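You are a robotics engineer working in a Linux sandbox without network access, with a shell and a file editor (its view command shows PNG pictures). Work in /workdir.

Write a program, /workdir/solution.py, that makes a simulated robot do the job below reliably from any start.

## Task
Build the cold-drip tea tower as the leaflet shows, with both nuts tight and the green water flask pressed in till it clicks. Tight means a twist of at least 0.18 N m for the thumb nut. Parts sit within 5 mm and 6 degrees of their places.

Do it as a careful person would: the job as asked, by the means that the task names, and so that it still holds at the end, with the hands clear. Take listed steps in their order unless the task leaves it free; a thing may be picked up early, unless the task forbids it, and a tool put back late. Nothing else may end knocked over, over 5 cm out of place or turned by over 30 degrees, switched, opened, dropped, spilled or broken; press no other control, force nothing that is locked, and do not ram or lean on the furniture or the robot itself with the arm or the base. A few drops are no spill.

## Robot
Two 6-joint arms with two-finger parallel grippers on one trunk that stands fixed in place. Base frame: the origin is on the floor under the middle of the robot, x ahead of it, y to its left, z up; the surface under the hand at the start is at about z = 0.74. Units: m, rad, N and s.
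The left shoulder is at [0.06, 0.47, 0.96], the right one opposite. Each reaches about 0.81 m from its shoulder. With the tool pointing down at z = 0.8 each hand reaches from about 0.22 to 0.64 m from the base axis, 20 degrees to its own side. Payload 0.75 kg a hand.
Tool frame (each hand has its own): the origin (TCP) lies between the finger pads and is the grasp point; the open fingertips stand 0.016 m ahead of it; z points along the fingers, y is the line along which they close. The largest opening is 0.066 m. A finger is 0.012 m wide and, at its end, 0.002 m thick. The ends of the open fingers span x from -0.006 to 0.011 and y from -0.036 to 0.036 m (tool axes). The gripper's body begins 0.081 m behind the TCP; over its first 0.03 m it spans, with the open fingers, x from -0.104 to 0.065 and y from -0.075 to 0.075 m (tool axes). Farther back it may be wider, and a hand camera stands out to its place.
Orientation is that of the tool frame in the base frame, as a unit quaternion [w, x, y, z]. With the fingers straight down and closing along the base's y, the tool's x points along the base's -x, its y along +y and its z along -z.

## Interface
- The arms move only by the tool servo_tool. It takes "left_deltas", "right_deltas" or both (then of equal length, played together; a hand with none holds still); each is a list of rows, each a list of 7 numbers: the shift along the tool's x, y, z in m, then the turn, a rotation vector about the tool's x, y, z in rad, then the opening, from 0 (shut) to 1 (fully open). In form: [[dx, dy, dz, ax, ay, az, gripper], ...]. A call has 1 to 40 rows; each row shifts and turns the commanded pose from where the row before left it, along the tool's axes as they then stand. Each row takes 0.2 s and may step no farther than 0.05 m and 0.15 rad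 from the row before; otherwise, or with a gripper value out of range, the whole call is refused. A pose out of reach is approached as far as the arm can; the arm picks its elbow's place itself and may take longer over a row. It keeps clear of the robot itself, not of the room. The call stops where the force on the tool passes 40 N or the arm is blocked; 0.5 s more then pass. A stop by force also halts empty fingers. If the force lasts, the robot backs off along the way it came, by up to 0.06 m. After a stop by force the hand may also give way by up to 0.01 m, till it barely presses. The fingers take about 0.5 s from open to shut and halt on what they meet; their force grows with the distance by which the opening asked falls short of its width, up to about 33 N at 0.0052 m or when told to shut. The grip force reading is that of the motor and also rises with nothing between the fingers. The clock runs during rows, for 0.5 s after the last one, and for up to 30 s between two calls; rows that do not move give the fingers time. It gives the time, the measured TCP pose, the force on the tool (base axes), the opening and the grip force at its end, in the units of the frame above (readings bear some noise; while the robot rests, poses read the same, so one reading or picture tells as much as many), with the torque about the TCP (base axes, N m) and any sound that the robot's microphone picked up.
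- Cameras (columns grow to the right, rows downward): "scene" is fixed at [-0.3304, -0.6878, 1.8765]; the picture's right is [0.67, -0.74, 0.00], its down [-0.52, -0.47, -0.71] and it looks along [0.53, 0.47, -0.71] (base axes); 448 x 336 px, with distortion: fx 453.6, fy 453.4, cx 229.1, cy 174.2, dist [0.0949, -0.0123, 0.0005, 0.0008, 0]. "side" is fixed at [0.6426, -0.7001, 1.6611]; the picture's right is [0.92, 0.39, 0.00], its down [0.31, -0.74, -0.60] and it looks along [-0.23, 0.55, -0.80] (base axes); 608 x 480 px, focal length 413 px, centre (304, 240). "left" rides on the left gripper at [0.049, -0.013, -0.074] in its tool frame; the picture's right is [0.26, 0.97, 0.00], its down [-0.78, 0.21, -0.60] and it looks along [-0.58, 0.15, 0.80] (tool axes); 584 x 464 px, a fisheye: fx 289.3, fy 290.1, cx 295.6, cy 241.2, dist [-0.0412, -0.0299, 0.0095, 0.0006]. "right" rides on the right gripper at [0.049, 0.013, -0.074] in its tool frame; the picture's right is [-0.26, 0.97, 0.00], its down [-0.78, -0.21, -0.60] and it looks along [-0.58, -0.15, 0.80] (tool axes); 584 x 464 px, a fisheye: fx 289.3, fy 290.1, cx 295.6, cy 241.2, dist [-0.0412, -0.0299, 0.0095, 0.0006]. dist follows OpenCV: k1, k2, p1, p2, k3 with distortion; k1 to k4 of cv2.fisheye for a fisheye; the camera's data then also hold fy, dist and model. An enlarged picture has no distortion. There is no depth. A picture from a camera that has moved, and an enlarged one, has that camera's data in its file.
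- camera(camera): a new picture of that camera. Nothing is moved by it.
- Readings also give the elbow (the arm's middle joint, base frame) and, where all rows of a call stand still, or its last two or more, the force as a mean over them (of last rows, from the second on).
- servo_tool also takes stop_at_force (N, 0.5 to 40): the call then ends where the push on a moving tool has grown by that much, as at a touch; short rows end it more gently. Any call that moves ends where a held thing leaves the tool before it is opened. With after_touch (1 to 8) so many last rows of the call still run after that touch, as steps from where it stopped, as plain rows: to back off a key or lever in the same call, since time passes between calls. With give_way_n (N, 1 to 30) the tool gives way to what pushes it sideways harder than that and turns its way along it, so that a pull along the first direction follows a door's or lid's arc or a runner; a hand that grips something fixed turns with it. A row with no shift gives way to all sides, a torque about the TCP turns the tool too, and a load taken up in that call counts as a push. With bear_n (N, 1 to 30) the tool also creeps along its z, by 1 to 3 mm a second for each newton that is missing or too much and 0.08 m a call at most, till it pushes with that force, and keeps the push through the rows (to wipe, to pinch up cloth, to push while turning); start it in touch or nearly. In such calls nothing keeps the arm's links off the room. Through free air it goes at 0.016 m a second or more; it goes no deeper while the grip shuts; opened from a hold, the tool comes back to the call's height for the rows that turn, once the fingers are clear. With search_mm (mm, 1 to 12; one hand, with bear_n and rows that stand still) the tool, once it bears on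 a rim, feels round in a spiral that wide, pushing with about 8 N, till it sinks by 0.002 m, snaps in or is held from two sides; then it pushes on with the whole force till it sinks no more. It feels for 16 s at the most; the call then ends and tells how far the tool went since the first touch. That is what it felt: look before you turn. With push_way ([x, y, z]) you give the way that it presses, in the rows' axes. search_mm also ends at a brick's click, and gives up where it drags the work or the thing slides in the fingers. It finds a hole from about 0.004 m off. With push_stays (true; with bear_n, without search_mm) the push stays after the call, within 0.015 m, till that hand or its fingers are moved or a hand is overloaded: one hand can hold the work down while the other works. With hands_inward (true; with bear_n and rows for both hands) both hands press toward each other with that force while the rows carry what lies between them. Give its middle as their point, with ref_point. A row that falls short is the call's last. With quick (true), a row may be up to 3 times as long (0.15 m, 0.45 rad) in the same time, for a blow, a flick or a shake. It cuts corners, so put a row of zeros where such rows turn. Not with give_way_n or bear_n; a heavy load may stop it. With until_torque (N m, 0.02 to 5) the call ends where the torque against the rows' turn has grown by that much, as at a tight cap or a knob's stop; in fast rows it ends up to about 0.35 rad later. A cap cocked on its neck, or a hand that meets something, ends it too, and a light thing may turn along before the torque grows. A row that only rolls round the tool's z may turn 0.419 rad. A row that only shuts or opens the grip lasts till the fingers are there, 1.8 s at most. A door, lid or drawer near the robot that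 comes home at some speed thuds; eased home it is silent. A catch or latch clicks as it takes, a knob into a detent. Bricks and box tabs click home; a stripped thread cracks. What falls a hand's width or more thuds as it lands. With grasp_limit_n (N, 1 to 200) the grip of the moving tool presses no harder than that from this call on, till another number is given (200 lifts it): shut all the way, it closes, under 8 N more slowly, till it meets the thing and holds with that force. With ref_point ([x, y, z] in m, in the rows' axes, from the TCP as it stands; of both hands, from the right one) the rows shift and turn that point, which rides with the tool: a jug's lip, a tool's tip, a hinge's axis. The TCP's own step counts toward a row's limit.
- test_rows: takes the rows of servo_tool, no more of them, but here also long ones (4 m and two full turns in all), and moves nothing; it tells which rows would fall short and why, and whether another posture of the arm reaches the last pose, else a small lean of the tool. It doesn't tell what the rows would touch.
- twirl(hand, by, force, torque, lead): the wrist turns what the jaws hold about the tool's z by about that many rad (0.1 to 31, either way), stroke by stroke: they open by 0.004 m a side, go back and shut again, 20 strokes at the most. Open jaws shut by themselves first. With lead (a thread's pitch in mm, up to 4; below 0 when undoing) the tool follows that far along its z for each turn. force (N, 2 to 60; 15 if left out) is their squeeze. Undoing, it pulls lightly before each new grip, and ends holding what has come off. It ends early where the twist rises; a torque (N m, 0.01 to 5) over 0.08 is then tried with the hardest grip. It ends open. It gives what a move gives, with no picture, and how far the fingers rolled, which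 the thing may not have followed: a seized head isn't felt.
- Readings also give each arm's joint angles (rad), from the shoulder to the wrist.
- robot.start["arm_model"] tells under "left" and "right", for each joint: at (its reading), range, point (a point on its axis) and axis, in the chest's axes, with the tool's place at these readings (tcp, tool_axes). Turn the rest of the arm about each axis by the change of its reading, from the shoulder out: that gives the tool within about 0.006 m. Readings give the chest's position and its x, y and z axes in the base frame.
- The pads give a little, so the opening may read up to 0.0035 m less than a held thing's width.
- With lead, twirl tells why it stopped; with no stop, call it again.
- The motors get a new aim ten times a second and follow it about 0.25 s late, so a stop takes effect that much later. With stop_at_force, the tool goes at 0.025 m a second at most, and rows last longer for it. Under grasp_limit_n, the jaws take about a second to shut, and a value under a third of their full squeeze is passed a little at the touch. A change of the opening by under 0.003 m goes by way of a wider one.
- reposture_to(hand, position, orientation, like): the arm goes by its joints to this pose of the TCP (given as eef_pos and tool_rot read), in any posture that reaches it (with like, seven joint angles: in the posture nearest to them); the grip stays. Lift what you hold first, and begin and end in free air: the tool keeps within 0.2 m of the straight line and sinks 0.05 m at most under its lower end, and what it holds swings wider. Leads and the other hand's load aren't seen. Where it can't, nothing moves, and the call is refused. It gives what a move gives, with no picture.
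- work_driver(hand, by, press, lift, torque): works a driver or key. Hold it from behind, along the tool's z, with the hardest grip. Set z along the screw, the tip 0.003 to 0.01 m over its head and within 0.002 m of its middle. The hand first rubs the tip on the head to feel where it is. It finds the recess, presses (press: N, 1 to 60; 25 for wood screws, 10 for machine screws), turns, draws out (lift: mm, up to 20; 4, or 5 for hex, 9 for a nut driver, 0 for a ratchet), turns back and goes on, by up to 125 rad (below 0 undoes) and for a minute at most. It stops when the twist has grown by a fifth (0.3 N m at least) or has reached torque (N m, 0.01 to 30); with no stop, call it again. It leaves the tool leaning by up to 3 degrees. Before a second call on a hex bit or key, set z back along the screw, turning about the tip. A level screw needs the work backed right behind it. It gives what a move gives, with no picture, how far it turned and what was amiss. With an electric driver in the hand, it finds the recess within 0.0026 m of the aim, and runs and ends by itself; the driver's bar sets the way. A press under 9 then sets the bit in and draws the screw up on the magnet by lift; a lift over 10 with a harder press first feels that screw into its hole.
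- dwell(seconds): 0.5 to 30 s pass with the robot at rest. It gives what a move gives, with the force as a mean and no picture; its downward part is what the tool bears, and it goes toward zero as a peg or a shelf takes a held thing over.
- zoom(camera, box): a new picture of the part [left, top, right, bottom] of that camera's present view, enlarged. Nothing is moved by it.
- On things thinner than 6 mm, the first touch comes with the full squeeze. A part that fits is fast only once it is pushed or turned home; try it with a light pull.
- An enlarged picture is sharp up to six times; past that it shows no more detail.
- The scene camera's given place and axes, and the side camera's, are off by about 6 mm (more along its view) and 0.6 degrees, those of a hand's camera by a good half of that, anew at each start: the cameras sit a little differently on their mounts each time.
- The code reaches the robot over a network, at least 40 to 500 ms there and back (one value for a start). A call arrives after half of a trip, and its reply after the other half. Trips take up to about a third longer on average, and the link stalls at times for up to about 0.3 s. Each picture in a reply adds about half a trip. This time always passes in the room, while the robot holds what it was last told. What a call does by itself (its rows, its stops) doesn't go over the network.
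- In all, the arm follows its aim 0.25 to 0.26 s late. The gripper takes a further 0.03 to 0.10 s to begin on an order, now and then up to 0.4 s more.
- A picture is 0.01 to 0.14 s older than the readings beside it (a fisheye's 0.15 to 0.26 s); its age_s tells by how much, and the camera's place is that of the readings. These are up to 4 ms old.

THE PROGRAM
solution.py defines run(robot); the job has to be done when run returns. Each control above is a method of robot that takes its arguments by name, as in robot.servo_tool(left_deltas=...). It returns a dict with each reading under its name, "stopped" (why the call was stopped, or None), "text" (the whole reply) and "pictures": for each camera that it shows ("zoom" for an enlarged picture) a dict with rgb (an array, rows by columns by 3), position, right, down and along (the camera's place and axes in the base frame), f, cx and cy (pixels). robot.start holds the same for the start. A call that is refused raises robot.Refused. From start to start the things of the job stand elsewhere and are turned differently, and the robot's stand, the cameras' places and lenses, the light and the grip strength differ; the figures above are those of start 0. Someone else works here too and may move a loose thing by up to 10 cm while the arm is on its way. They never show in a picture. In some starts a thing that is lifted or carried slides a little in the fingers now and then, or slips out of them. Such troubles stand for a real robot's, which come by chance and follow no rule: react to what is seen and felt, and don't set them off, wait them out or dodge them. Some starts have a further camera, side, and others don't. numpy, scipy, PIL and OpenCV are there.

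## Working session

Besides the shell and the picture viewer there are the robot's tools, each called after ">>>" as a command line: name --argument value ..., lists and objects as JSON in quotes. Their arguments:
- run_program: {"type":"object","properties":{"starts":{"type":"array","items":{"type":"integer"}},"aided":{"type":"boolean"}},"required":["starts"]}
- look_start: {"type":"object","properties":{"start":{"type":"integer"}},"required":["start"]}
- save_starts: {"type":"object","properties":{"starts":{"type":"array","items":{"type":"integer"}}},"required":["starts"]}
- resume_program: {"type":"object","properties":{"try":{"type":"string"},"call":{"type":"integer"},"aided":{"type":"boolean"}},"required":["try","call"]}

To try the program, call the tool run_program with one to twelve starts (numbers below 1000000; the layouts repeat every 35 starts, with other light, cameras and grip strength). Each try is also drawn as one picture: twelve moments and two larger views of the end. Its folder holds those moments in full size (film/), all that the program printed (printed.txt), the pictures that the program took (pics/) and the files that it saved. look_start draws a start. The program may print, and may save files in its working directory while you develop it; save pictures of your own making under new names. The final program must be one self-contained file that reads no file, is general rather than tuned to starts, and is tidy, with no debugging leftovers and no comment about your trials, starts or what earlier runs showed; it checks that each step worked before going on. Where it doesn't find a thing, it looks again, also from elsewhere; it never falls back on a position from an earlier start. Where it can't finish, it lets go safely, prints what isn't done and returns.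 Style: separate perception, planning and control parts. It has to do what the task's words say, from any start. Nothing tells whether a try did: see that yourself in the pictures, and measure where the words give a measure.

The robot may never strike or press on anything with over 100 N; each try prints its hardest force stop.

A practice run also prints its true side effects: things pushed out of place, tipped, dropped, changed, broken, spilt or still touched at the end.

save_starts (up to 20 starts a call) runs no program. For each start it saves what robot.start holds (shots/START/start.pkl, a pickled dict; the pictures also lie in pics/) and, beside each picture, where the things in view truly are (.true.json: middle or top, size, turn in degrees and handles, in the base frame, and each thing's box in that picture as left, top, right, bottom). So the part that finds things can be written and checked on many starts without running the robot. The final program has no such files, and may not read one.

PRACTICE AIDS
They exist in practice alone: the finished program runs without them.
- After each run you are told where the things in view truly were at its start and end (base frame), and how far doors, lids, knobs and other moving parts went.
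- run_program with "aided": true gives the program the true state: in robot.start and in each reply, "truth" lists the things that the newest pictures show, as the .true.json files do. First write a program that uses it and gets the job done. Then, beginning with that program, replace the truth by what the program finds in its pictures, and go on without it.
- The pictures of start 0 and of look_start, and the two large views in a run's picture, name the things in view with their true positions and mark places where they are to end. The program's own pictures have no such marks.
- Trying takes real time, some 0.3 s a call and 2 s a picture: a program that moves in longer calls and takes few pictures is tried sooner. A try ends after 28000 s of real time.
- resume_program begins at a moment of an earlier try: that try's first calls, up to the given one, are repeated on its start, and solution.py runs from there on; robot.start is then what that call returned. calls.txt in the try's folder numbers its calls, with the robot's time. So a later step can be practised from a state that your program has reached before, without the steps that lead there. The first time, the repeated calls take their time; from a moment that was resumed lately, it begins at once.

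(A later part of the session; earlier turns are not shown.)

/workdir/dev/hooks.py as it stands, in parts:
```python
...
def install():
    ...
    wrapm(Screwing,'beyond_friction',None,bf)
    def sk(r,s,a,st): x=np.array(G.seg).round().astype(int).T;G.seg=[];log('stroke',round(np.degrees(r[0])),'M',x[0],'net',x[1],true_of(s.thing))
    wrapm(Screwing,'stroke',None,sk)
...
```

```bash
cd /workdir; sed -i 's/round(np.degrees(r\[0\]))/round(np.degrees(r))/' dev/hooks.py; ./p -c "import hooks"; cat solution.py; df -h /workdir | tail -1; free -g
```

```text
import sys; sys.path.insert(0,'/workdir/dev')
import hooks
def run(robot): hooks.run(robot)
/dev/vda        252G  7.5G   74G  10% /
               total        used        free      shared  buff/cache   available
Mem:               3           0           2           0           0           3
Swap:              0           0           0
```

>>> run_program --starts '[18,19,44,76,106,107,108,110,112,119,121,122]' --aided true

```text
start 18: the program ran to its end; ended at 1976 s after 1442 calls; force stops 0; side effects: none; picture: runs/029_start18/film.png
truly, at the start (base frame, m): tower post middle [0.498, 0.146, 0.751], turned -96.0 degrees; tower post middle [0.445, 0.2, 0.751], turned -90.0 degrees; square-holed shelf middle [0.536, -0.145, 0.746], turned -4.0 degrees; round-holed shelf middle [0.465, -0.239, 0.746], turned 7.0 degrees; glass carafe middle [0.485, 0.272, 0.782], turned -30.0 degrees; china funnel middle [0.373, 0.288, 0.75], turned 89.0 degrees; leaf chamber middle [0.595, 0.289, 0.777], turned -37.0 degrees; tall sieve middle [0.448, 0.4, 0.769], turned 102.0 degrees; rolled tea ball middle [0.593, -0.03, 0.754], turned 91.0 degrees; drip spreader middle [0.272, -0.195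, 0.748], turned -139.0 degrees; brass dripper middle [0.294, -0.342, 0.76], turned 163.0 degrees; walnut lid middle [0.514, -0.385, 0.753], turned -136.0 degrees; thumb nut middle [0.277, 0.039, 0.753], turned -8.0 degrees; thumb nut middle [0.334, 0.007, 0.753], turned 1.0 degrees; green water flask middle [0.679, -0.33, 0.784], turned 7.0 degrees; tiny dish middle [0.31, -0.075, 0.746], turned -90.0 degrees
truly, at the end (base frame, m): tower post middle [0.48, 0.068, 0.884], turned -92.0 degrees; tower post middle [0.48, -0.068, 0.884], turned 179.0 degrees; square-holed shelf middle [0.48, 0.0, 0.886], turned 90.0 degrees; round-holed shelf middle [0.479, 0.0, 1.004], turned 90.0 degrees; glass carafe middle [0.481, 0.0, 0.808], turned -91.0 degrees; china funnel middle [0.482, 0.0, 0.852], turned 131.0 degrees; leaf chamber middle [0.48, -0.001, 0.914], turned -83.0 degrees; tall sieve middle [0.48, -0.001, 0.933], turned 18.0 degrees; rolled tea ball middle [0.479, 0.002, 0.922], turned 54.0 degrees; drip spreader middle [0.479, -0.001, 0.964], turned 113.0 degrees; brass dripper middle [0.474, -0.001, 1.012], turned -90.0 degrees; walnut lid middle [0.479, -0.002, 1.114], turned -174.0 degrees; thumb nut middle [0.48, 0.068, 1.023], turned 72.0 degrees; thumb nut middle [0.48, -0.068, 1.023], turned -87.0 degrees; green water flask middle [0.479, -0.001, 1.063], turned -3.0 degrees
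Setback: the glass carafe is no longer where it was
Setback: the square-holed shelf isn't where it was left
The tower is built.

start 19: the program ran to its end; ended at 1940 s after 1419 calls; force stops 0; side effects: none; picture: runs/029_start19/film.png
truly, at the start (base frame, m): tower post middle [0.492, 0.048, 0.751], turned -95.0 degrees; tower post middle [0.495, 0.1, 0.751], turned -90.0 degrees; square-holed shelf middle [0.496, -0.276, 0.746], turned -2.0 degrees; round-holed shelf middle [0.709, -0.387, 0.746], turned 36.0 degrees; glass carafe middle [0.59, 0.208, 0.782], turned -110.0 degrees; china funnel middle [0.337, 0.334, 0.75], turned 45.0 degrees; leaf chamber middle [0.491, 0.248, 0.777], turned -163.0 degrees; tall sieve middle [0.436, 0.166, 0.769], turned -166.0 degrees; rolled tea ball middle [0.375, -0.014, 0.754], turned -118.0 degrees; drip spreader middle [0.317, -0.246, 0.748], turned 179.0 degrees; brass dripper middle [0.46, -0.465, 0.76], turned 78.0 degrees; walnut lid middle [0.56, -0.42, 0.753], turned -103.0 degrees; thumb nut middle [0.34, 0.151, 0.753], turned -172.0 degrees; thumb nut middle [0.371, -0.11, 0.753], turned -53.0 degrees; green water flask middle [0.707, -0.525, 0.784], turned 10.0 degrees; tiny dish middle [0.36, -0.175, 0.746], turned -90.0 degrees
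truly, at the end (base frame, m): tower post middle [0.53, -0.168, 0.885], turned -2.0 degrees; tower post middle [0.53, -0.032, 0.885], turned 178.0 degrees; square-holed shelf middle [0.53, -0.1, 0.886], turned 90.0 degrees; round-holed shelf middle [0.53, -0.1, 1.004], turned 90.0 degrees; glass carafe middle [0.531, -0.099, 0.808], turned 73.0 degrees; china funnel middle [0.531, -0.099, 0.852], turned -147.0 degrees; leaf chamber middle [0.53, -0.1, 0.915], turned -157.0 degrees; tall sieve middle [0.529, -0.1, 0.933], turned 153.0 degrees; rolled tea ball middle [0.526, -0.1, 0.922], turned 149.0 degrees; drip spreader middle [0.528, -0.099, 0.965], turned -94.0 degrees; brass dripper middle [0.524, -0.101, 1.012], turned -90.0 degrees; walnut lid middle [0.529, -0.101, 1.114], turned -145.0 degrees; thumb nut middle [0.53, -0.032, 1.023], turned -95.0 degrees; thumb nut middle [0.53, -0.167, 1.023], turned -163.0 degrees; green water flask middle [0.53, -0.101, 1.063], turned 23.0 degrees
Setback: the left arm has no free path
The tower is built.

start 44: the program ran to its end; ended at 1684 s after 1343 calls; force stops 0; side effects: none; picture: runs/029_start44/film.png
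truly, at the start (base frame, m): tower post middle [0.442, 0.193, 0.751], turned -90.0 degrees; tower post middle [0.437, 0.252, 0.751], turned -89.0 degrees; square-holed shelf middle [0.49, -0.141, 0.746], turned 2.0 degrees; round-holed shelf middle [0.508, -0.24, 0.746], turned 13.0 degrees; glass carafe middle [0.284, 0.507, 0.782], turned 118.0 degrees; china funnel middle [0.361, 0.366, 0.75], turned -96.0 degrees; leaf chamber middle [0.458, 0.324, 0.777], turned 132.0 degrees; tall sieve middle [0.398, 0.542, 0.769], turned -66.0 degrees; rolled tea ball middle [0.288, 0.123, 0.754], turned 142.0 degrees; drip spreader middle [0.285, -0.294, 0.748], turned 148.0 degrees; brass dripper middle [0.261, -0.175, 0.76], turned 20.0 degrees; walnut lid middle [0.505, -0.353, 0.753], turned 9.0 degrees; thumb nut middle [0.316, -0.095, 0.753], turned 118.0 degrees; thumb nut middle [0.284, 0.305, 0.753], turned 152.0 degrees; green water flask middle [0.668, -0.217, 0.784], turned -56.0 degrees; tiny dish middle [0.31, -0.025, 0.746], turned -90.0 degrees
truly, at the end (base frame, m): tower post middle [0.48, -0.018, 0.885], turned 179.0 degrees; tower post middle [0.48, 0.118, 0.885], turned -92.0 degrees; square-holed shelf middle [0.48, 0.05, 0.886], turned 90.0 degrees; round-holed shelf middle [0.48, 0.05, 1.004], turned 91.0 degrees; glass carafe middle [0.481, 0.05, 0.808], turned -26.0 degrees; china funnel middle [0.482, 0.051, 0.852], turned 179.0 degrees; leaf chamber middle [0.48, 0.051, 0.915], turned 63.0 degrees; tall sieve middle [0.481, 0.051, 0.933], turned 162.0 degrees; rolled tea ball middle [0.48, 0.051, 0.922], turned -159.0 degrees; drip spreader middle [0.48, 0.052, 0.965], turned 11.0 degrees; brass dripper middle [0.474, 0.049, 1.012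], turned -87.0 degrees; walnut lid middle [0.48, 0.049, 1.114], turned 45.0 degrees; thumb nut middle [0.48, -0.018, 1.023], turned -10.0 degrees; thumb nut middle [0.48, 0.118, 1.023], turned -91.0 degrees; green water flask middle [0.48, 0.049, 1.063], turned 3.0 degrees
The tower is built.

start 76: the program ran to its end; ended at 2683 s after 1578 calls; force stops 0; side effects: none; picture: runs/029_start76/film.png
truly, at the start (base frame, m): tower post middle [0.542, 0.005, 0.751], turned -89.0 degrees; tower post middle [0.547, 0.073, 0.751], turned -95.0 degrees; square-holed shelf middle [0.733, -0.249, 0.746], turned -97.0 degrees; round-holed shelf middle [0.597, -0.395, 0.746], turned 4.0 degrees; glass carafe middle [0.659, 0.163, 0.782], turned 67.0 degrees; china funnel middle [0.628, 0.319, 0.75], turned 22.0 degrees; leaf chamber middle [0.522, 0.246, 0.777], turned 90.0 degrees; tall sieve middle [0.393, 0.152, 0.769], turned 114.0 degrees; rolled tea ball middle [0.457, -0.158, 0.754], turned -41.0 degrees; drip spreader middle [0.439, -0.482, 0.748], turned -103.0 degrees; brass dripper middle [0.459, -0.306, 0.76], turned 5.0 degrees; walnut lid middle [0.59, -0.565, 0.753], turned -136.0 degrees; thumb nut middle [0.443, -0.081, 0.753], turned -33.0 degrees; thumb nut middle [0.375, -0.303, 0.753], turned 114.0 degrees; green water flask middle [0.534, -0.302, 0.784], turned -3.0 degrees; tiny dish middle [0.41, -0.225, 0.746], turned -90.0 degrees
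truly, at the end (base frame, m): tower post middle [0.58, -0.218, 0.885], turned -90.0 degrees; tower post middle [0.58, -0.082, 0.885], turned -92.0 degrees; square-holed shelf middle [0.58, -0.15, 0.886], turned -90.0 degrees; round-holed shelf middle [0.58, -0.15, 1.004], turned 91.0 degrees; glass carafe middle [0.58, -0.15, 0.808], turned -98.0 degrees; china funnel middle [0.58, -0.15, 0.852], turned -134.0 degrees; leaf chamber middle [0.58, -0.149, 0.915], turned -56.0 degrees; tall sieve middle [0.579, -0.149, 0.933], turned 55.0 degrees; rolled tea ball middle [0.578, -0.148, 0.922], turned 11.0 degrees; drip spreader middle [0.579, -0.149, 0.965], turned 140.0 degrees; brass dripper middle [0.574, -0.15, 1.012], turned -90.0 degrees; walnut lid middle [0.579, -0.151, 1.114], turned -174.0 degrees; thumb nut middle [0.58, -0.217, 1.023], turned -147.0 degrees; thumb nut middle [0.58, -0.082, 1.023], turned 48.0 degrees; green water flask middle [0.579, -0.15, 1.063], turned -49.0 degrees
Setback: the glass carafe is no longer where it was
Setback: the square-holed shelf isn't where it was left
Setback: the brass dripper slipped out of the fingers
Setback: the walnut lid slipped out of the fingers
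The tower is built.

start 106: the program ran to its end; ended at 2371 s after 1464 calls; force stops 0; side effects: none; picture: runs/029_start106/film.png
truly, at the start (base frame, m): tower post middle [0.48, 0.19, 0.751], turned -87.0 degrees; tower post middle [0.498, 0.249, 0.751], turned -89.0 degrees; square-holed shelf middle [0.539, -0.108, 0.746], turned 4.0 degrees; round-holed shelf middle [0.666, -0.199, 0.746], turned 177.0 degrees; glass carafe middle [0.547, 0.479, 0.782], turned -41.0 degrees; china funnel middle [0.362, 0.338, 0.75], turned 178.0 degrees; leaf chamber middle [0.643, 0.453, 0.777], turned 40.0 degrees; tall sieve middle [0.59, 0.345, 0.769], turned -173.0 degrees; rolled tea ball middle [0.527, 0.344, 0.754], turned -114.0 degrees; drip spreader middle [0.364, -0.134, 0.748], turned -43.0 degrees; brass dripper middle [0.403, -0.417, 0.76], turned -38.0 degrees; walnut lid middle [0.485, -0.223, 0.753], turned -105.0 degrees; thumb nut middle [0.3, 0.25, 0.753], turned -64.0 degrees; thumb nut middle [0.361, 0.091, 0.753], turned 171.0 degrees; green water flask middle [0.376, -0.261, 0.784], turned 90.0 degrees; tiny dish middle [0.36, -0.025, 0.746], turned -90.0 degrees
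truly, at the end (base frame, m): tower post middle [0.53, -0.018, 0.885], turned 180.0 degrees; tower post middle [0.53, 0.118, 0.885], turned -91.0 degrees; square-holed shelf middle [0.53, 0.05, 0.886], turned 90.0 degrees; round-holed shelf middle [0.53, 0.051, 1.004], turned -90.0 degrees; glass carafe middle [0.53, 0.051, 0.808], turned -116.0 degrees; china funnel middle [0.53, 0.05, 0.852], turned -126.0 degrees; leaf chamber middle [0.53, 0.051, 0.915], turned 89.0 degrees; tall sieve middle [0.53, 0.05, 0.933], turned 144.0 degrees; rolled tea ball middle [0.53, 0.051, 0.921], turned 45.0 degrees; drip spreader middle [0.529, 0.051, 0.965], turned 25.0 degrees; brass dripper middle [0.524, 0.05, 1.012], turned -90.0 degrees; walnut lid middle [0.528, 0.05, 1.114], turned -87.0 degrees; thumb nut middle [0.53, 0.118, 1.023], turned 163.0 degrees; thumb nut middle [0.53, -0.018, 1.023], turned -123.0 degrees; green water flask middle [0.529, 0.05, 1.063], turned 105.0 degrees
Setback: the tea ball is no longer where it was
The tower is built.

start 107: the program ran to its end; ended at 1903 s after 1538 calls; force stops 0; side effects: none; picture: runs/029_start107/film.png
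truly, at the start (base frame, m): tower post middle [0.53, 0.051, 0.751], turned -87.0 degrees; tower post middle [0.439, 0.104, 0.751], turned -88.0 degrees; square-holed shelf middle [0.528, -0.249, 0.746], turned 5.0 degrees; round-holed shelf middle [0.658, -0.366, 0.746], turned 157.0 degrees; glass carafe middle [0.329, 0.249, 0.782], turned 18.0 degrees; china funnel middle [0.505, 0.191, 0.75], turned -160.0 degrees; leaf chamber middle [0.574, 0.284, 0.777], turned 35.0 degrees; tall sieve middle [0.425, 0.337, 0.769], turned -123.0 degrees; rolled tea ball middle [0.319, -0.132, 0.752], turned 44.0 degrees; drip spreader middle [0.404, -0.026, 0.748], turned 115.0 degrees; brass dripper middle [0.347, -0.299, 0.76], turned -95.0 degrees; walnut lid middle [0.704, -0.165, 0.753], turned -108.0 degrees; thumb nut middle [0.422, 0.213, 0.753], turned -36.0 degrees; thumb nut middle [0.299, 0.046, 0.753], turned 132.0 degrees; green water flask middle [0.604, -0.569, 0.784], turned -62.0 degrees; tiny dish middle [0.36, -0.175, 0.746], turned -90.0 degrees
truly, at the end (base frame, m): tower post middle [0.53, -0.032, 0.885], turned -92.0 degrees; tower post middle [0.53, -0.168, 0.885], turned -91.0 degrees; square-holed shelf middle [0.53, -0.1, 0.886], turned 90.0 degrees; round-holed shelf middle [0.53, -0.1, 1.004], turned -90.0 degrees; glass carafe middle [0.531, -0.1, 0.808], turned 22.0 degrees; china funnel middle [0.531, -0.1, 0.852], turned 41.0 degrees; leaf chamber middle [0.531, -0.1, 0.915], turned 78.0 degrees; tall sieve middle [0.531, -0.1, 0.933], turned -154.0 degrees; rolled tea ball middle [0.53, -0.098, 0.921], turned 105.0 degrees; drip spreader middle [0.532, -0.099, 0.965], turned 131.0 degrees; brass dripper middle [0.524, -0.101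, 1.012], turned -89.0 degrees; walnut lid middle [0.53, -0.102, 1.114], turned -125.0 degrees; thumb nut middle [0.53, -0.033, 1.023], turned 33.0 degrees; thumb nut middle [0.53, -0.168, 1.023], turned 53.0 degrees; green water flask middle [0.53, -0.101, 1.063], turned 47.0 degrees
The tower is built.

start 108: the program ran to its end; ended at 606 s after 442 calls; force stops 0; side effects: none; picture: runs/029_start108/film.png
truly, at the start (base frame, m): tower post middle [0.454, 0.045, 0.751], turned -92.0 degrees; tower post middle [0.418, 0.111, 0.751], turned -85.0 degrees; square-holed shelf middle [0.593, -0.257, 0.746], turned 4.0 degrees; round-holed shelf middle [0.55, -0.344, 0.746], turned 3.0 degrees; glass carafe middle [0.657, 0.18, 0.782], turned -51.0 degrees; china funnel middle [0.535, 0.195, 0.75], turned -84.0 degrees; leaf chamber middle [0.587, 0.303, 0.777], turned 26.0 degrees; tall sieve middle [0.446, 0.277, 0.769], turned -1.0 degrees; rolled tea ball middle [0.371, -0.11, 0.754], turned -156.0 degrees; drip spreader middle [0.405, -0.303, 0.748], turned -50.0 degrees; brass dripper middle [0.37, -0.562, 0.76], turned -71.0 degrees; walnut lid middle [0.374, -0.461, 0.753], turned 127.0 degrees; thumb nut middle [0.425, -0.022, 0.753], turned -157.0 degrees; thumb nut middle [0.319, -0.089, 0.753], turned -20.0 degrees; green water flask middle [0.51, -0.488, 0.784], turned -9.0 degrees; tiny dish middle [0.36, -0.175, 0.746], turned -90.0 degrees
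truly, at the end (base frame, m): tower post middle [0.53, -0.168, 0.885], turned -90.0 degrees; tower post middle [0.53, -0.032, 0.885], turned -180.0 degrees; square-holed shelf middle [0.53, -0.1, 0.886], turned 90.0 degrees; round-holed shelf middle [0.55, -0.344, 0.746], turned 3.0 degrees; glass carafe middle [0.531, -0.099, 0.808], turned 100.0 degrees; china funnel middle [0.531, -0.099, 0.852], turned 119.0 degrees; leaf chamber middle [0.628, 0.362, 0.767], turned -33.0 degrees; tall sieve middle [0.446, 0.277, 0.769], turned -1.0 degrees; rolled tea ball middle [0.371, -0.11, 0.754], turned -156.0 degrees; drip spreader middle [0.405, -0.303, 0.748], turned -50.0 degrees; brass dripper middle [0.37, -0.562, 0.76], turned -71.0 degrees; walnut lid middle [0.374, -0.461, 0.753], turned 127.0 degrees; thumb nut middle [0.425, -0.022, 0.753], turned -157.0 degrees; thumb nut middle [0.319, -0.089, 0.753], turned -20.0 degrees; green water flask middle [0.51, -0.488, 0.784], turned -9.0 degrees
Setback: the leaf chamber slipped out of the fingers
Setback: no arm can bring the leaf chamber
Setback: no arm can bring the leaf chamber
Setback: no arm can bring the leaf chamber
Setback: no arm can bring the leaf chamber
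Setback: no arm can bring the leaf chamber
Setback: no arm can bring the leaf chamber
Setback: no arm can bring the leaf chamber
Giving up: too many setbacks
Not done: leaf chamber, sieve, tea ball, drip spreader, round-holed shelf, thumb nut, thumb nut, brass dripper, green water flask, walnut lid

start 110: the program ran to its end; ended at 2019 s after 1507 calls; force stops 0; side effects: none; picture: runs/029_start110/film.png
truly, at the start (base frame, m): tower post middle [0.43, 0.05, 0.751], turned -87.0 degrees; tower post middle [0.434, 0.117, 0.751], turned -81.0 degrees; square-holed shelf middle [0.598, -0.267, 0.746], turned -15.0 degrees; round-holed shelf middle [0.565, -0.406, 0.746], turned 22.0 degrees; glass carafe middle [0.437, 0.215, 0.782], turned -155.0 degrees; china funnel middle [0.424, 0.357, 0.75], turned -159.0 degrees; leaf chamber middle [0.548, 0.201, 0.777], turned 102.0 degrees; tall sieve middle [0.332, -0.073, 0.769], turned 114.0 degrees; rolled tea ball middle [0.369, -0.152, 0.754], turned 61.0 degrees; drip spreader middle [0.277, -0.283, 0.748], turned -33.0 degrees; brass dripper middle [0.379, -0.377, 0.76], turned -99.0 degrees; walnut lid middle [0.296, -0.46, 0.753], turned 23.0 degrees; thumb nut middle [0.318, -0.382, 0.753], turned 91.0 degrees; thumb nut middle [0.281, 0.186, 0.753], turned -36.0 degrees; green water flask middle [0.43, -0.525, 0.784], turned 12.0 degrees; marble plinth middle [0.48, -0.1, 0.755], turned -90.0 degrees
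truly, at the end (base frame, m): tower post middle [0.48, -0.167, 0.885], turned -1.0 degrees; tower post middle [0.48, -0.032, 0.884], turned 178.0 degrees; square-holed shelf middle [0.48, -0.1, 0.886], turned 90.0 degrees; round-holed shelf middle [0.48, -0.1, 1.004], turned 90.0 degrees; glass carafe middle [0.48, -0.099, 0.808], turned -131.0 degrees; china funnel middle [0.48, -0.099, 0.852], turned -143.0 degrees; leaf chamber middle [0.481, -0.1, 0.915], turned 119.0 degrees; tall sieve middle [0.48, -0.1, 0.933], turned 71.0 degrees; rolled tea ball middle [0.476, -0.1, 0.922], turned 161.0 degrees; drip spreader middle [0.479, -0.1, 0.965], turned 101.0 degrees; brass dripper middle [0.474, -0.1, 1.012], turned -90.0 degrees; walnut lid middle [0.479, -0.099, 1.114], turned -147.0 degrees; thumb nut middle [0.48, -0.167, 1.023], turned -117.0 degrees; thumb nut middle [0.48, -0.032, 1.023], turned 31.0 degrees; green water flask middle [0.48, -0.1, 1.063], turned 107.0 degrees
Setback: the post isn't where it was left
Setback: the left arm has no free path
Setback: the square-holed shelf is no longer where it was
Setback: the thumb nut slipped out of the fingers
Setback: the brass dripper is no longer where it was
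Setback: the brass dripper is not turned as it was
The tower is built.

start 112: the program ran to its end; ended at 2673 s after 1667 calls; force stops 0; side effects: none; picture: runs/029_start112/film.png
truly, at the start (base frame, m): tower post middle [0.511, -0.004, 0.751], turned -95.0 degrees; tower post middle [0.496, 0.058, 0.751], turned -93.0 degrees; square-holed shelf middle [0.553, -0.295, 0.746], turned -3.0 degrees; round-holed shelf middle [0.593, -0.387, 0.746], turned -2.0 degrees; glass carafe middle [0.593, 0.2, 0.782], turned 146.0 degrees; china funnel middle [0.474, 0.229, 0.75], turned -73.0 degrees; leaf chamber middle [0.527, 0.331, 0.777], turned 1.0 degrees; tall sieve middle [0.369, 0.138, 0.769], turned 10.0 degrees; rolled tea ball middle [0.295, -0.21, 0.754], turned -20.0 degrees; drip spreader middle [0.364, -0.1, 0.748], turned 112.0 degrees; brass dripper middle [0.649, -0.509, 0.76], turned -90.0 degrees; walnut lid middle [0.323, -0.45, 0.753], turned 17.0 degrees; thumb nut middle [0.491, 0.109, 0.753], turned -164.0 degrees; thumb nut middle [0.412, -0.352, 0.753], turned 72.0 degrees; green water flask middle [0.547, -0.605, 0.784], turned 170.0 degrees; tiny dish middle [0.36, -0.225, 0.746], turned -90.0 degrees
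truly, at the end (base frame, m): tower post middle [0.53, -0.082, 0.885], turned -92.0 degrees; tower post middle [0.53, -0.218, 0.885], turned -1.0 degrees; square-holed shelf middle [0.53, -0.15, 0.886], turned 90.0 degrees; round-holed shelf middle [0.53, -0.15, 1.004], turned 91.0 degrees; glass carafe middle [0.53, -0.15, 0.808], turned -21.0 degrees; china funnel middle [0.53, -0.151, 0.852], turned -115.0 degrees; leaf chamber middle [0.53, -0.15, 0.915], turned -52.0 degrees; tall sieve middle [0.529, -0.15, 0.933], turned -48.0 degrees; rolled tea ball middle [0.531, -0.15, 0.922], turned 102.0 degrees; drip spreader middle [0.529, -0.149, 0.965], turned 52.0 degrees; brass dripper middle [0.524, -0.151, 1.012], turned -90.0 degrees; walnut lid middle [0.529, -0.152, 1.114], turned -177.0 degrees; thumb nut middle [0.53, -0.082, 1.023], turned -141.0 degrees; thumb nut middle [0.53, -0.218, 1.023], turned -171.0 degrees; green water flask middle [0.53, -0.151, 1.063], turned 146.0 degrees
Setback: the leaf chamber doesn't go in
The tower is built.

start 119: the program ran to its end; ended at 2285 s after 1676 calls; force stops 0; side effects: none; picture: runs/029_start119/film.png
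truly, at the start (base frame, m): tower post middle [0.587, 0.175, 0.751], turned -91.0 degrees; tower post middle [0.538, 0.222, 0.751], turned -89.0 degrees; square-holed shelf middle [0.615, -0.101, 0.746], turned -2.0 degrees; round-holed shelf middle [0.577, -0.185, 0.746], turned -4.0 degrees; glass carafe middle [0.653, 0.495, 0.782], turned 136.0 degrees; china funnel middle [0.394, 0.447, 0.75], turned -12.0 degrees; leaf chamber middle [0.448, 0.329, 0.777], turned -143.0 degrees; tall sieve middle [0.57, 0.355, 0.769], turned 164.0 degrees; rolled tea ball middle [0.352, -0.003, 0.754], turned -95.0 degrees; drip spreader middle [0.458, -0.335, 0.748], turned 137.0 degrees; brass dripper middle [0.398, -0.21, 0.76], turned -170.0 degrees; walnut lid middle [0.61, -0.356, 0.753], turned -69.0 degrees; thumb nut middle [0.385, -0.135, 0.753], turned 179.0 degrees; thumb nut middle [0.43, 0.063, 0.753], turned 133.0 degrees; green water flask middle [0.758, -0.385, 0.784], turned 58.0 degrees; tiny dish middle [0.41, -0.025, 0.746], turned -90.0 degrees
truly, at the end (base frame, m): tower post middle [0.58, 0.118, 0.885], turned -92.0 degrees; tower post middle [0.58, -0.018, 0.885], turned -91.0 degrees; square-holed shelf middle [0.58, 0.05, 0.886], turned -90.0 degrees; round-holed shelf middle [0.579, 0.05, 1.004], turned 90.0 degrees; glass carafe middle [0.58, 0.049, 0.808], turned -163.0 degrees; china funnel middle [0.58, 0.049, 0.852], turned -29.0 degrees; leaf chamber middle [0.58, 0.05, 0.915], turned 151.0 degrees; tall sieve middle [0.58, 0.051, 0.933], turned 88.0 degrees; drip spreader middle [0.581, 0.052, 0.965], turned 158.0 degrees; brass dripper middle [0.573, 0.05, 1.012], turned -88.0 degrees; walnut lid middle [0.578, 0.05, 1.114],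 turned -50.0 degrees; thumb nut middle [0.58, -0.018, 1.023], turned -142.0 degrees; thumb nut middle [0.58, 0.118, 1.023], turned -177.0 degrees; green water flask middle [0.579, 0.05, 1.063], turned 112.0 degrees
Setback: the china funnel slipped out of the fingers
The tower is built.

start 121: the program ran to its end; ended at 2235 s after 1404 calls; force stops 0; side effects: none; picture: runs/029_start121/film.png
truly, at the start (base frame, m): tower post middle [0.496, 0.093, 0.751], turned -89.0 degrees; tower post middle [0.416, 0.147, 0.751], turned -90.0 degrees; square-holed shelf middle [0.575, -0.231, 0.746], turned -15.0 degrees; round-holed shelf middle [0.706, -0.437, 0.746], turned 66.0 degrees; glass carafe middle [0.619, -0.008, 0.782], turned -55.0 degrees; china funnel middle [0.42, 0.396, 0.75], turned -20.0 degrees; leaf chamber middle [0.527, 0.287, 0.777], turned 66.0 degrees; tall sieve middle [0.436, 0.236, 0.769], turned -115.0 degrees; rolled tea ball middle [0.298, 0.025, 0.754], turned -18.0 degrees; drip spreader middle [0.406, -0.294, 0.748], turned -107.0 degrees; brass dripper middle [0.442, -0.388, 0.76], turned 132.0 degrees; walnut lid middle [0.279, -0.338, 0.753], turned -72.0 degrees; thumb nut middle [0.365, -0.062, 0.753], turned 164.0 degrees; thumb nut middle [0.515, 0.203, 0.753], turned 96.0 degrees; green water flask middle [0.465, -0.495, 0.784], turned -47.0 degrees; tiny dish middle [0.31, -0.125, 0.746], turned -90.0 degrees
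truly, at the end (base frame, m): tower post middle [0.48, 0.018, 0.885], turned 179.0 degrees; tower post middle [0.48, -0.118, 0.885], turned 179.0 degrees; square-holed shelf middle [0.48, -0.05, 0.886], turned 90.0 degrees; round-holed shelf middle [0.48, -0.051, 1.004], turned 91.0 degrees; glass carafe middle [0.481, -0.05, 0.808], turned -125.0 degrees; china funnel middle [0.481, -0.051, 0.852], turned -19.0 degrees; leaf chamber middle [0.48, -0.051, 0.915], turned 142.0 degrees; tall sieve middle [0.48, -0.051, 0.933], turned -165.0 degrees; rolled tea ball middle [0.48, -0.052, 0.922], turned -126.0 degrees; drip spreader middle [0.48, -0.051, 0.965], turned -29.0 degrees; brass dripper middle [0.474, -0.051, 1.012], turned -90.0 degrees; walnut lid middle [0.48, -0.051, 1.114], turned 63.0 degrees; thumb nut middle [0.48, -0.118, 1.023], turned -179.0 degrees; thumb nut middle [0.48, 0.017, 1.023], turned 14.0 degrees; green water flask middle [0.48, -0.051, 1.063], turned 62.0 degrees
The tower is built.

start 122: the program ran to its end; ended at 2044 s after 1518 calls; force stops 0; side effects: none; picture: runs/029_start122/film.png
truly, at the start (base frame, m): tower post middle [0.488, 0.151, 0.751], turned -93.0 degrees; tower post middle [0.516, 0.2, 0.751], turned -91.0 degrees; square-holed shelf middle [0.539, -0.155, 0.746], turned 0.0 degrees; round-holed shelf middle [0.618, -0.259, 0.746], turned -11.0 degrees; glass carafe middle [0.641, 0.271, 0.782], turned -30.0 degrees; china funnel middle [0.62, 0.372, 0.75], turned 150.0 degrees; leaf chamber middle [0.449, 0.468, 0.777], turned 70.0 degrees; tall sieve middle [0.387, 0.306, 0.769], turned -153.0 degrees; rolled tea ball middle [0.361, -0.321, 0.754], turned 127.0 degrees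; drip spreader middle [0.553, -0.468, 0.748], turned 159.0 degrees; brass dripper middle [0.404, 0.029, 0.76], turned 89.0 degrees; walnut lid middle [0.44, -0.245, 0.753], turned 119.0 degrees; thumb nut middle [0.304, -0.225, 0.753], turned 109.0 degrees; thumb nut middle [0.309, 0.222, 0.753], turned -159.0 degrees; green water flask middle [0.665, -0.07, 0.784], turned 66.0 degrees; tiny dish middle [0.36, -0.075, 0.746], turned -90.0 degrees
truly, at the end (base frame, m): tower post middle [0.53, -0.068, 0.884], turned 179.0 degrees; tower post middle [0.53, 0.068, 0.884], turned -92.0 degrees; square-holed shelf middle [0.53, 0.0, 0.886], turned 90.0 degrees; round-holed shelf middle [0.53, 0.001, 1.004], turned 90.0 degrees; glass carafe middle [0.531, -0.001, 0.808], turned 33.0 degrees; china funnel middle [0.53, -0.001, 0.852], turned -140.0 degrees; leaf chamber middle [0.531, 0.0, 0.914], turned 164.0 degrees; tall sieve middle [0.53, 0.001, 0.933], turned -50.0 degrees; rolled tea ball middle [0.529, 0.0, 0.922], turned -8.0 degrees; drip spreader middle [0.53, 0.001, 0.964], turned 96.0 degrees; brass dripper middle [0.318, 0.097, 0.76], turned -45.0 degrees; walnut lid middle [0.44, -0.245, 0.753], turned 119.0 degrees; thumb nut middle [0.53, -0.068, 1.023], turned -166.0 degrees; thumb nut middle [0.53, 0.068, 1.023], turned -102.0 degrees; green water flask middle [0.665, -0.07, 0.784], turned 66.0 degrees
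Setback: the post doesn't go in
Setback: the leaf chamber slipped out of the fingers
Setback: the brass dripper slipped out of the fingers
Setback: no arm can bring the brass dripper
Setback: no arm can bring the brass dripper
Setback: no arm can bring the brass dripper
Setback: no arm can bring the brass dripper
Setback: no arm can bring the brass dripper
Setback: no arm can bring the brass dripper
Setback: no arm can bring the brass dripper
Giving up: too many setbacks
Not done: brass dripper, green water flask, walnut lid
```

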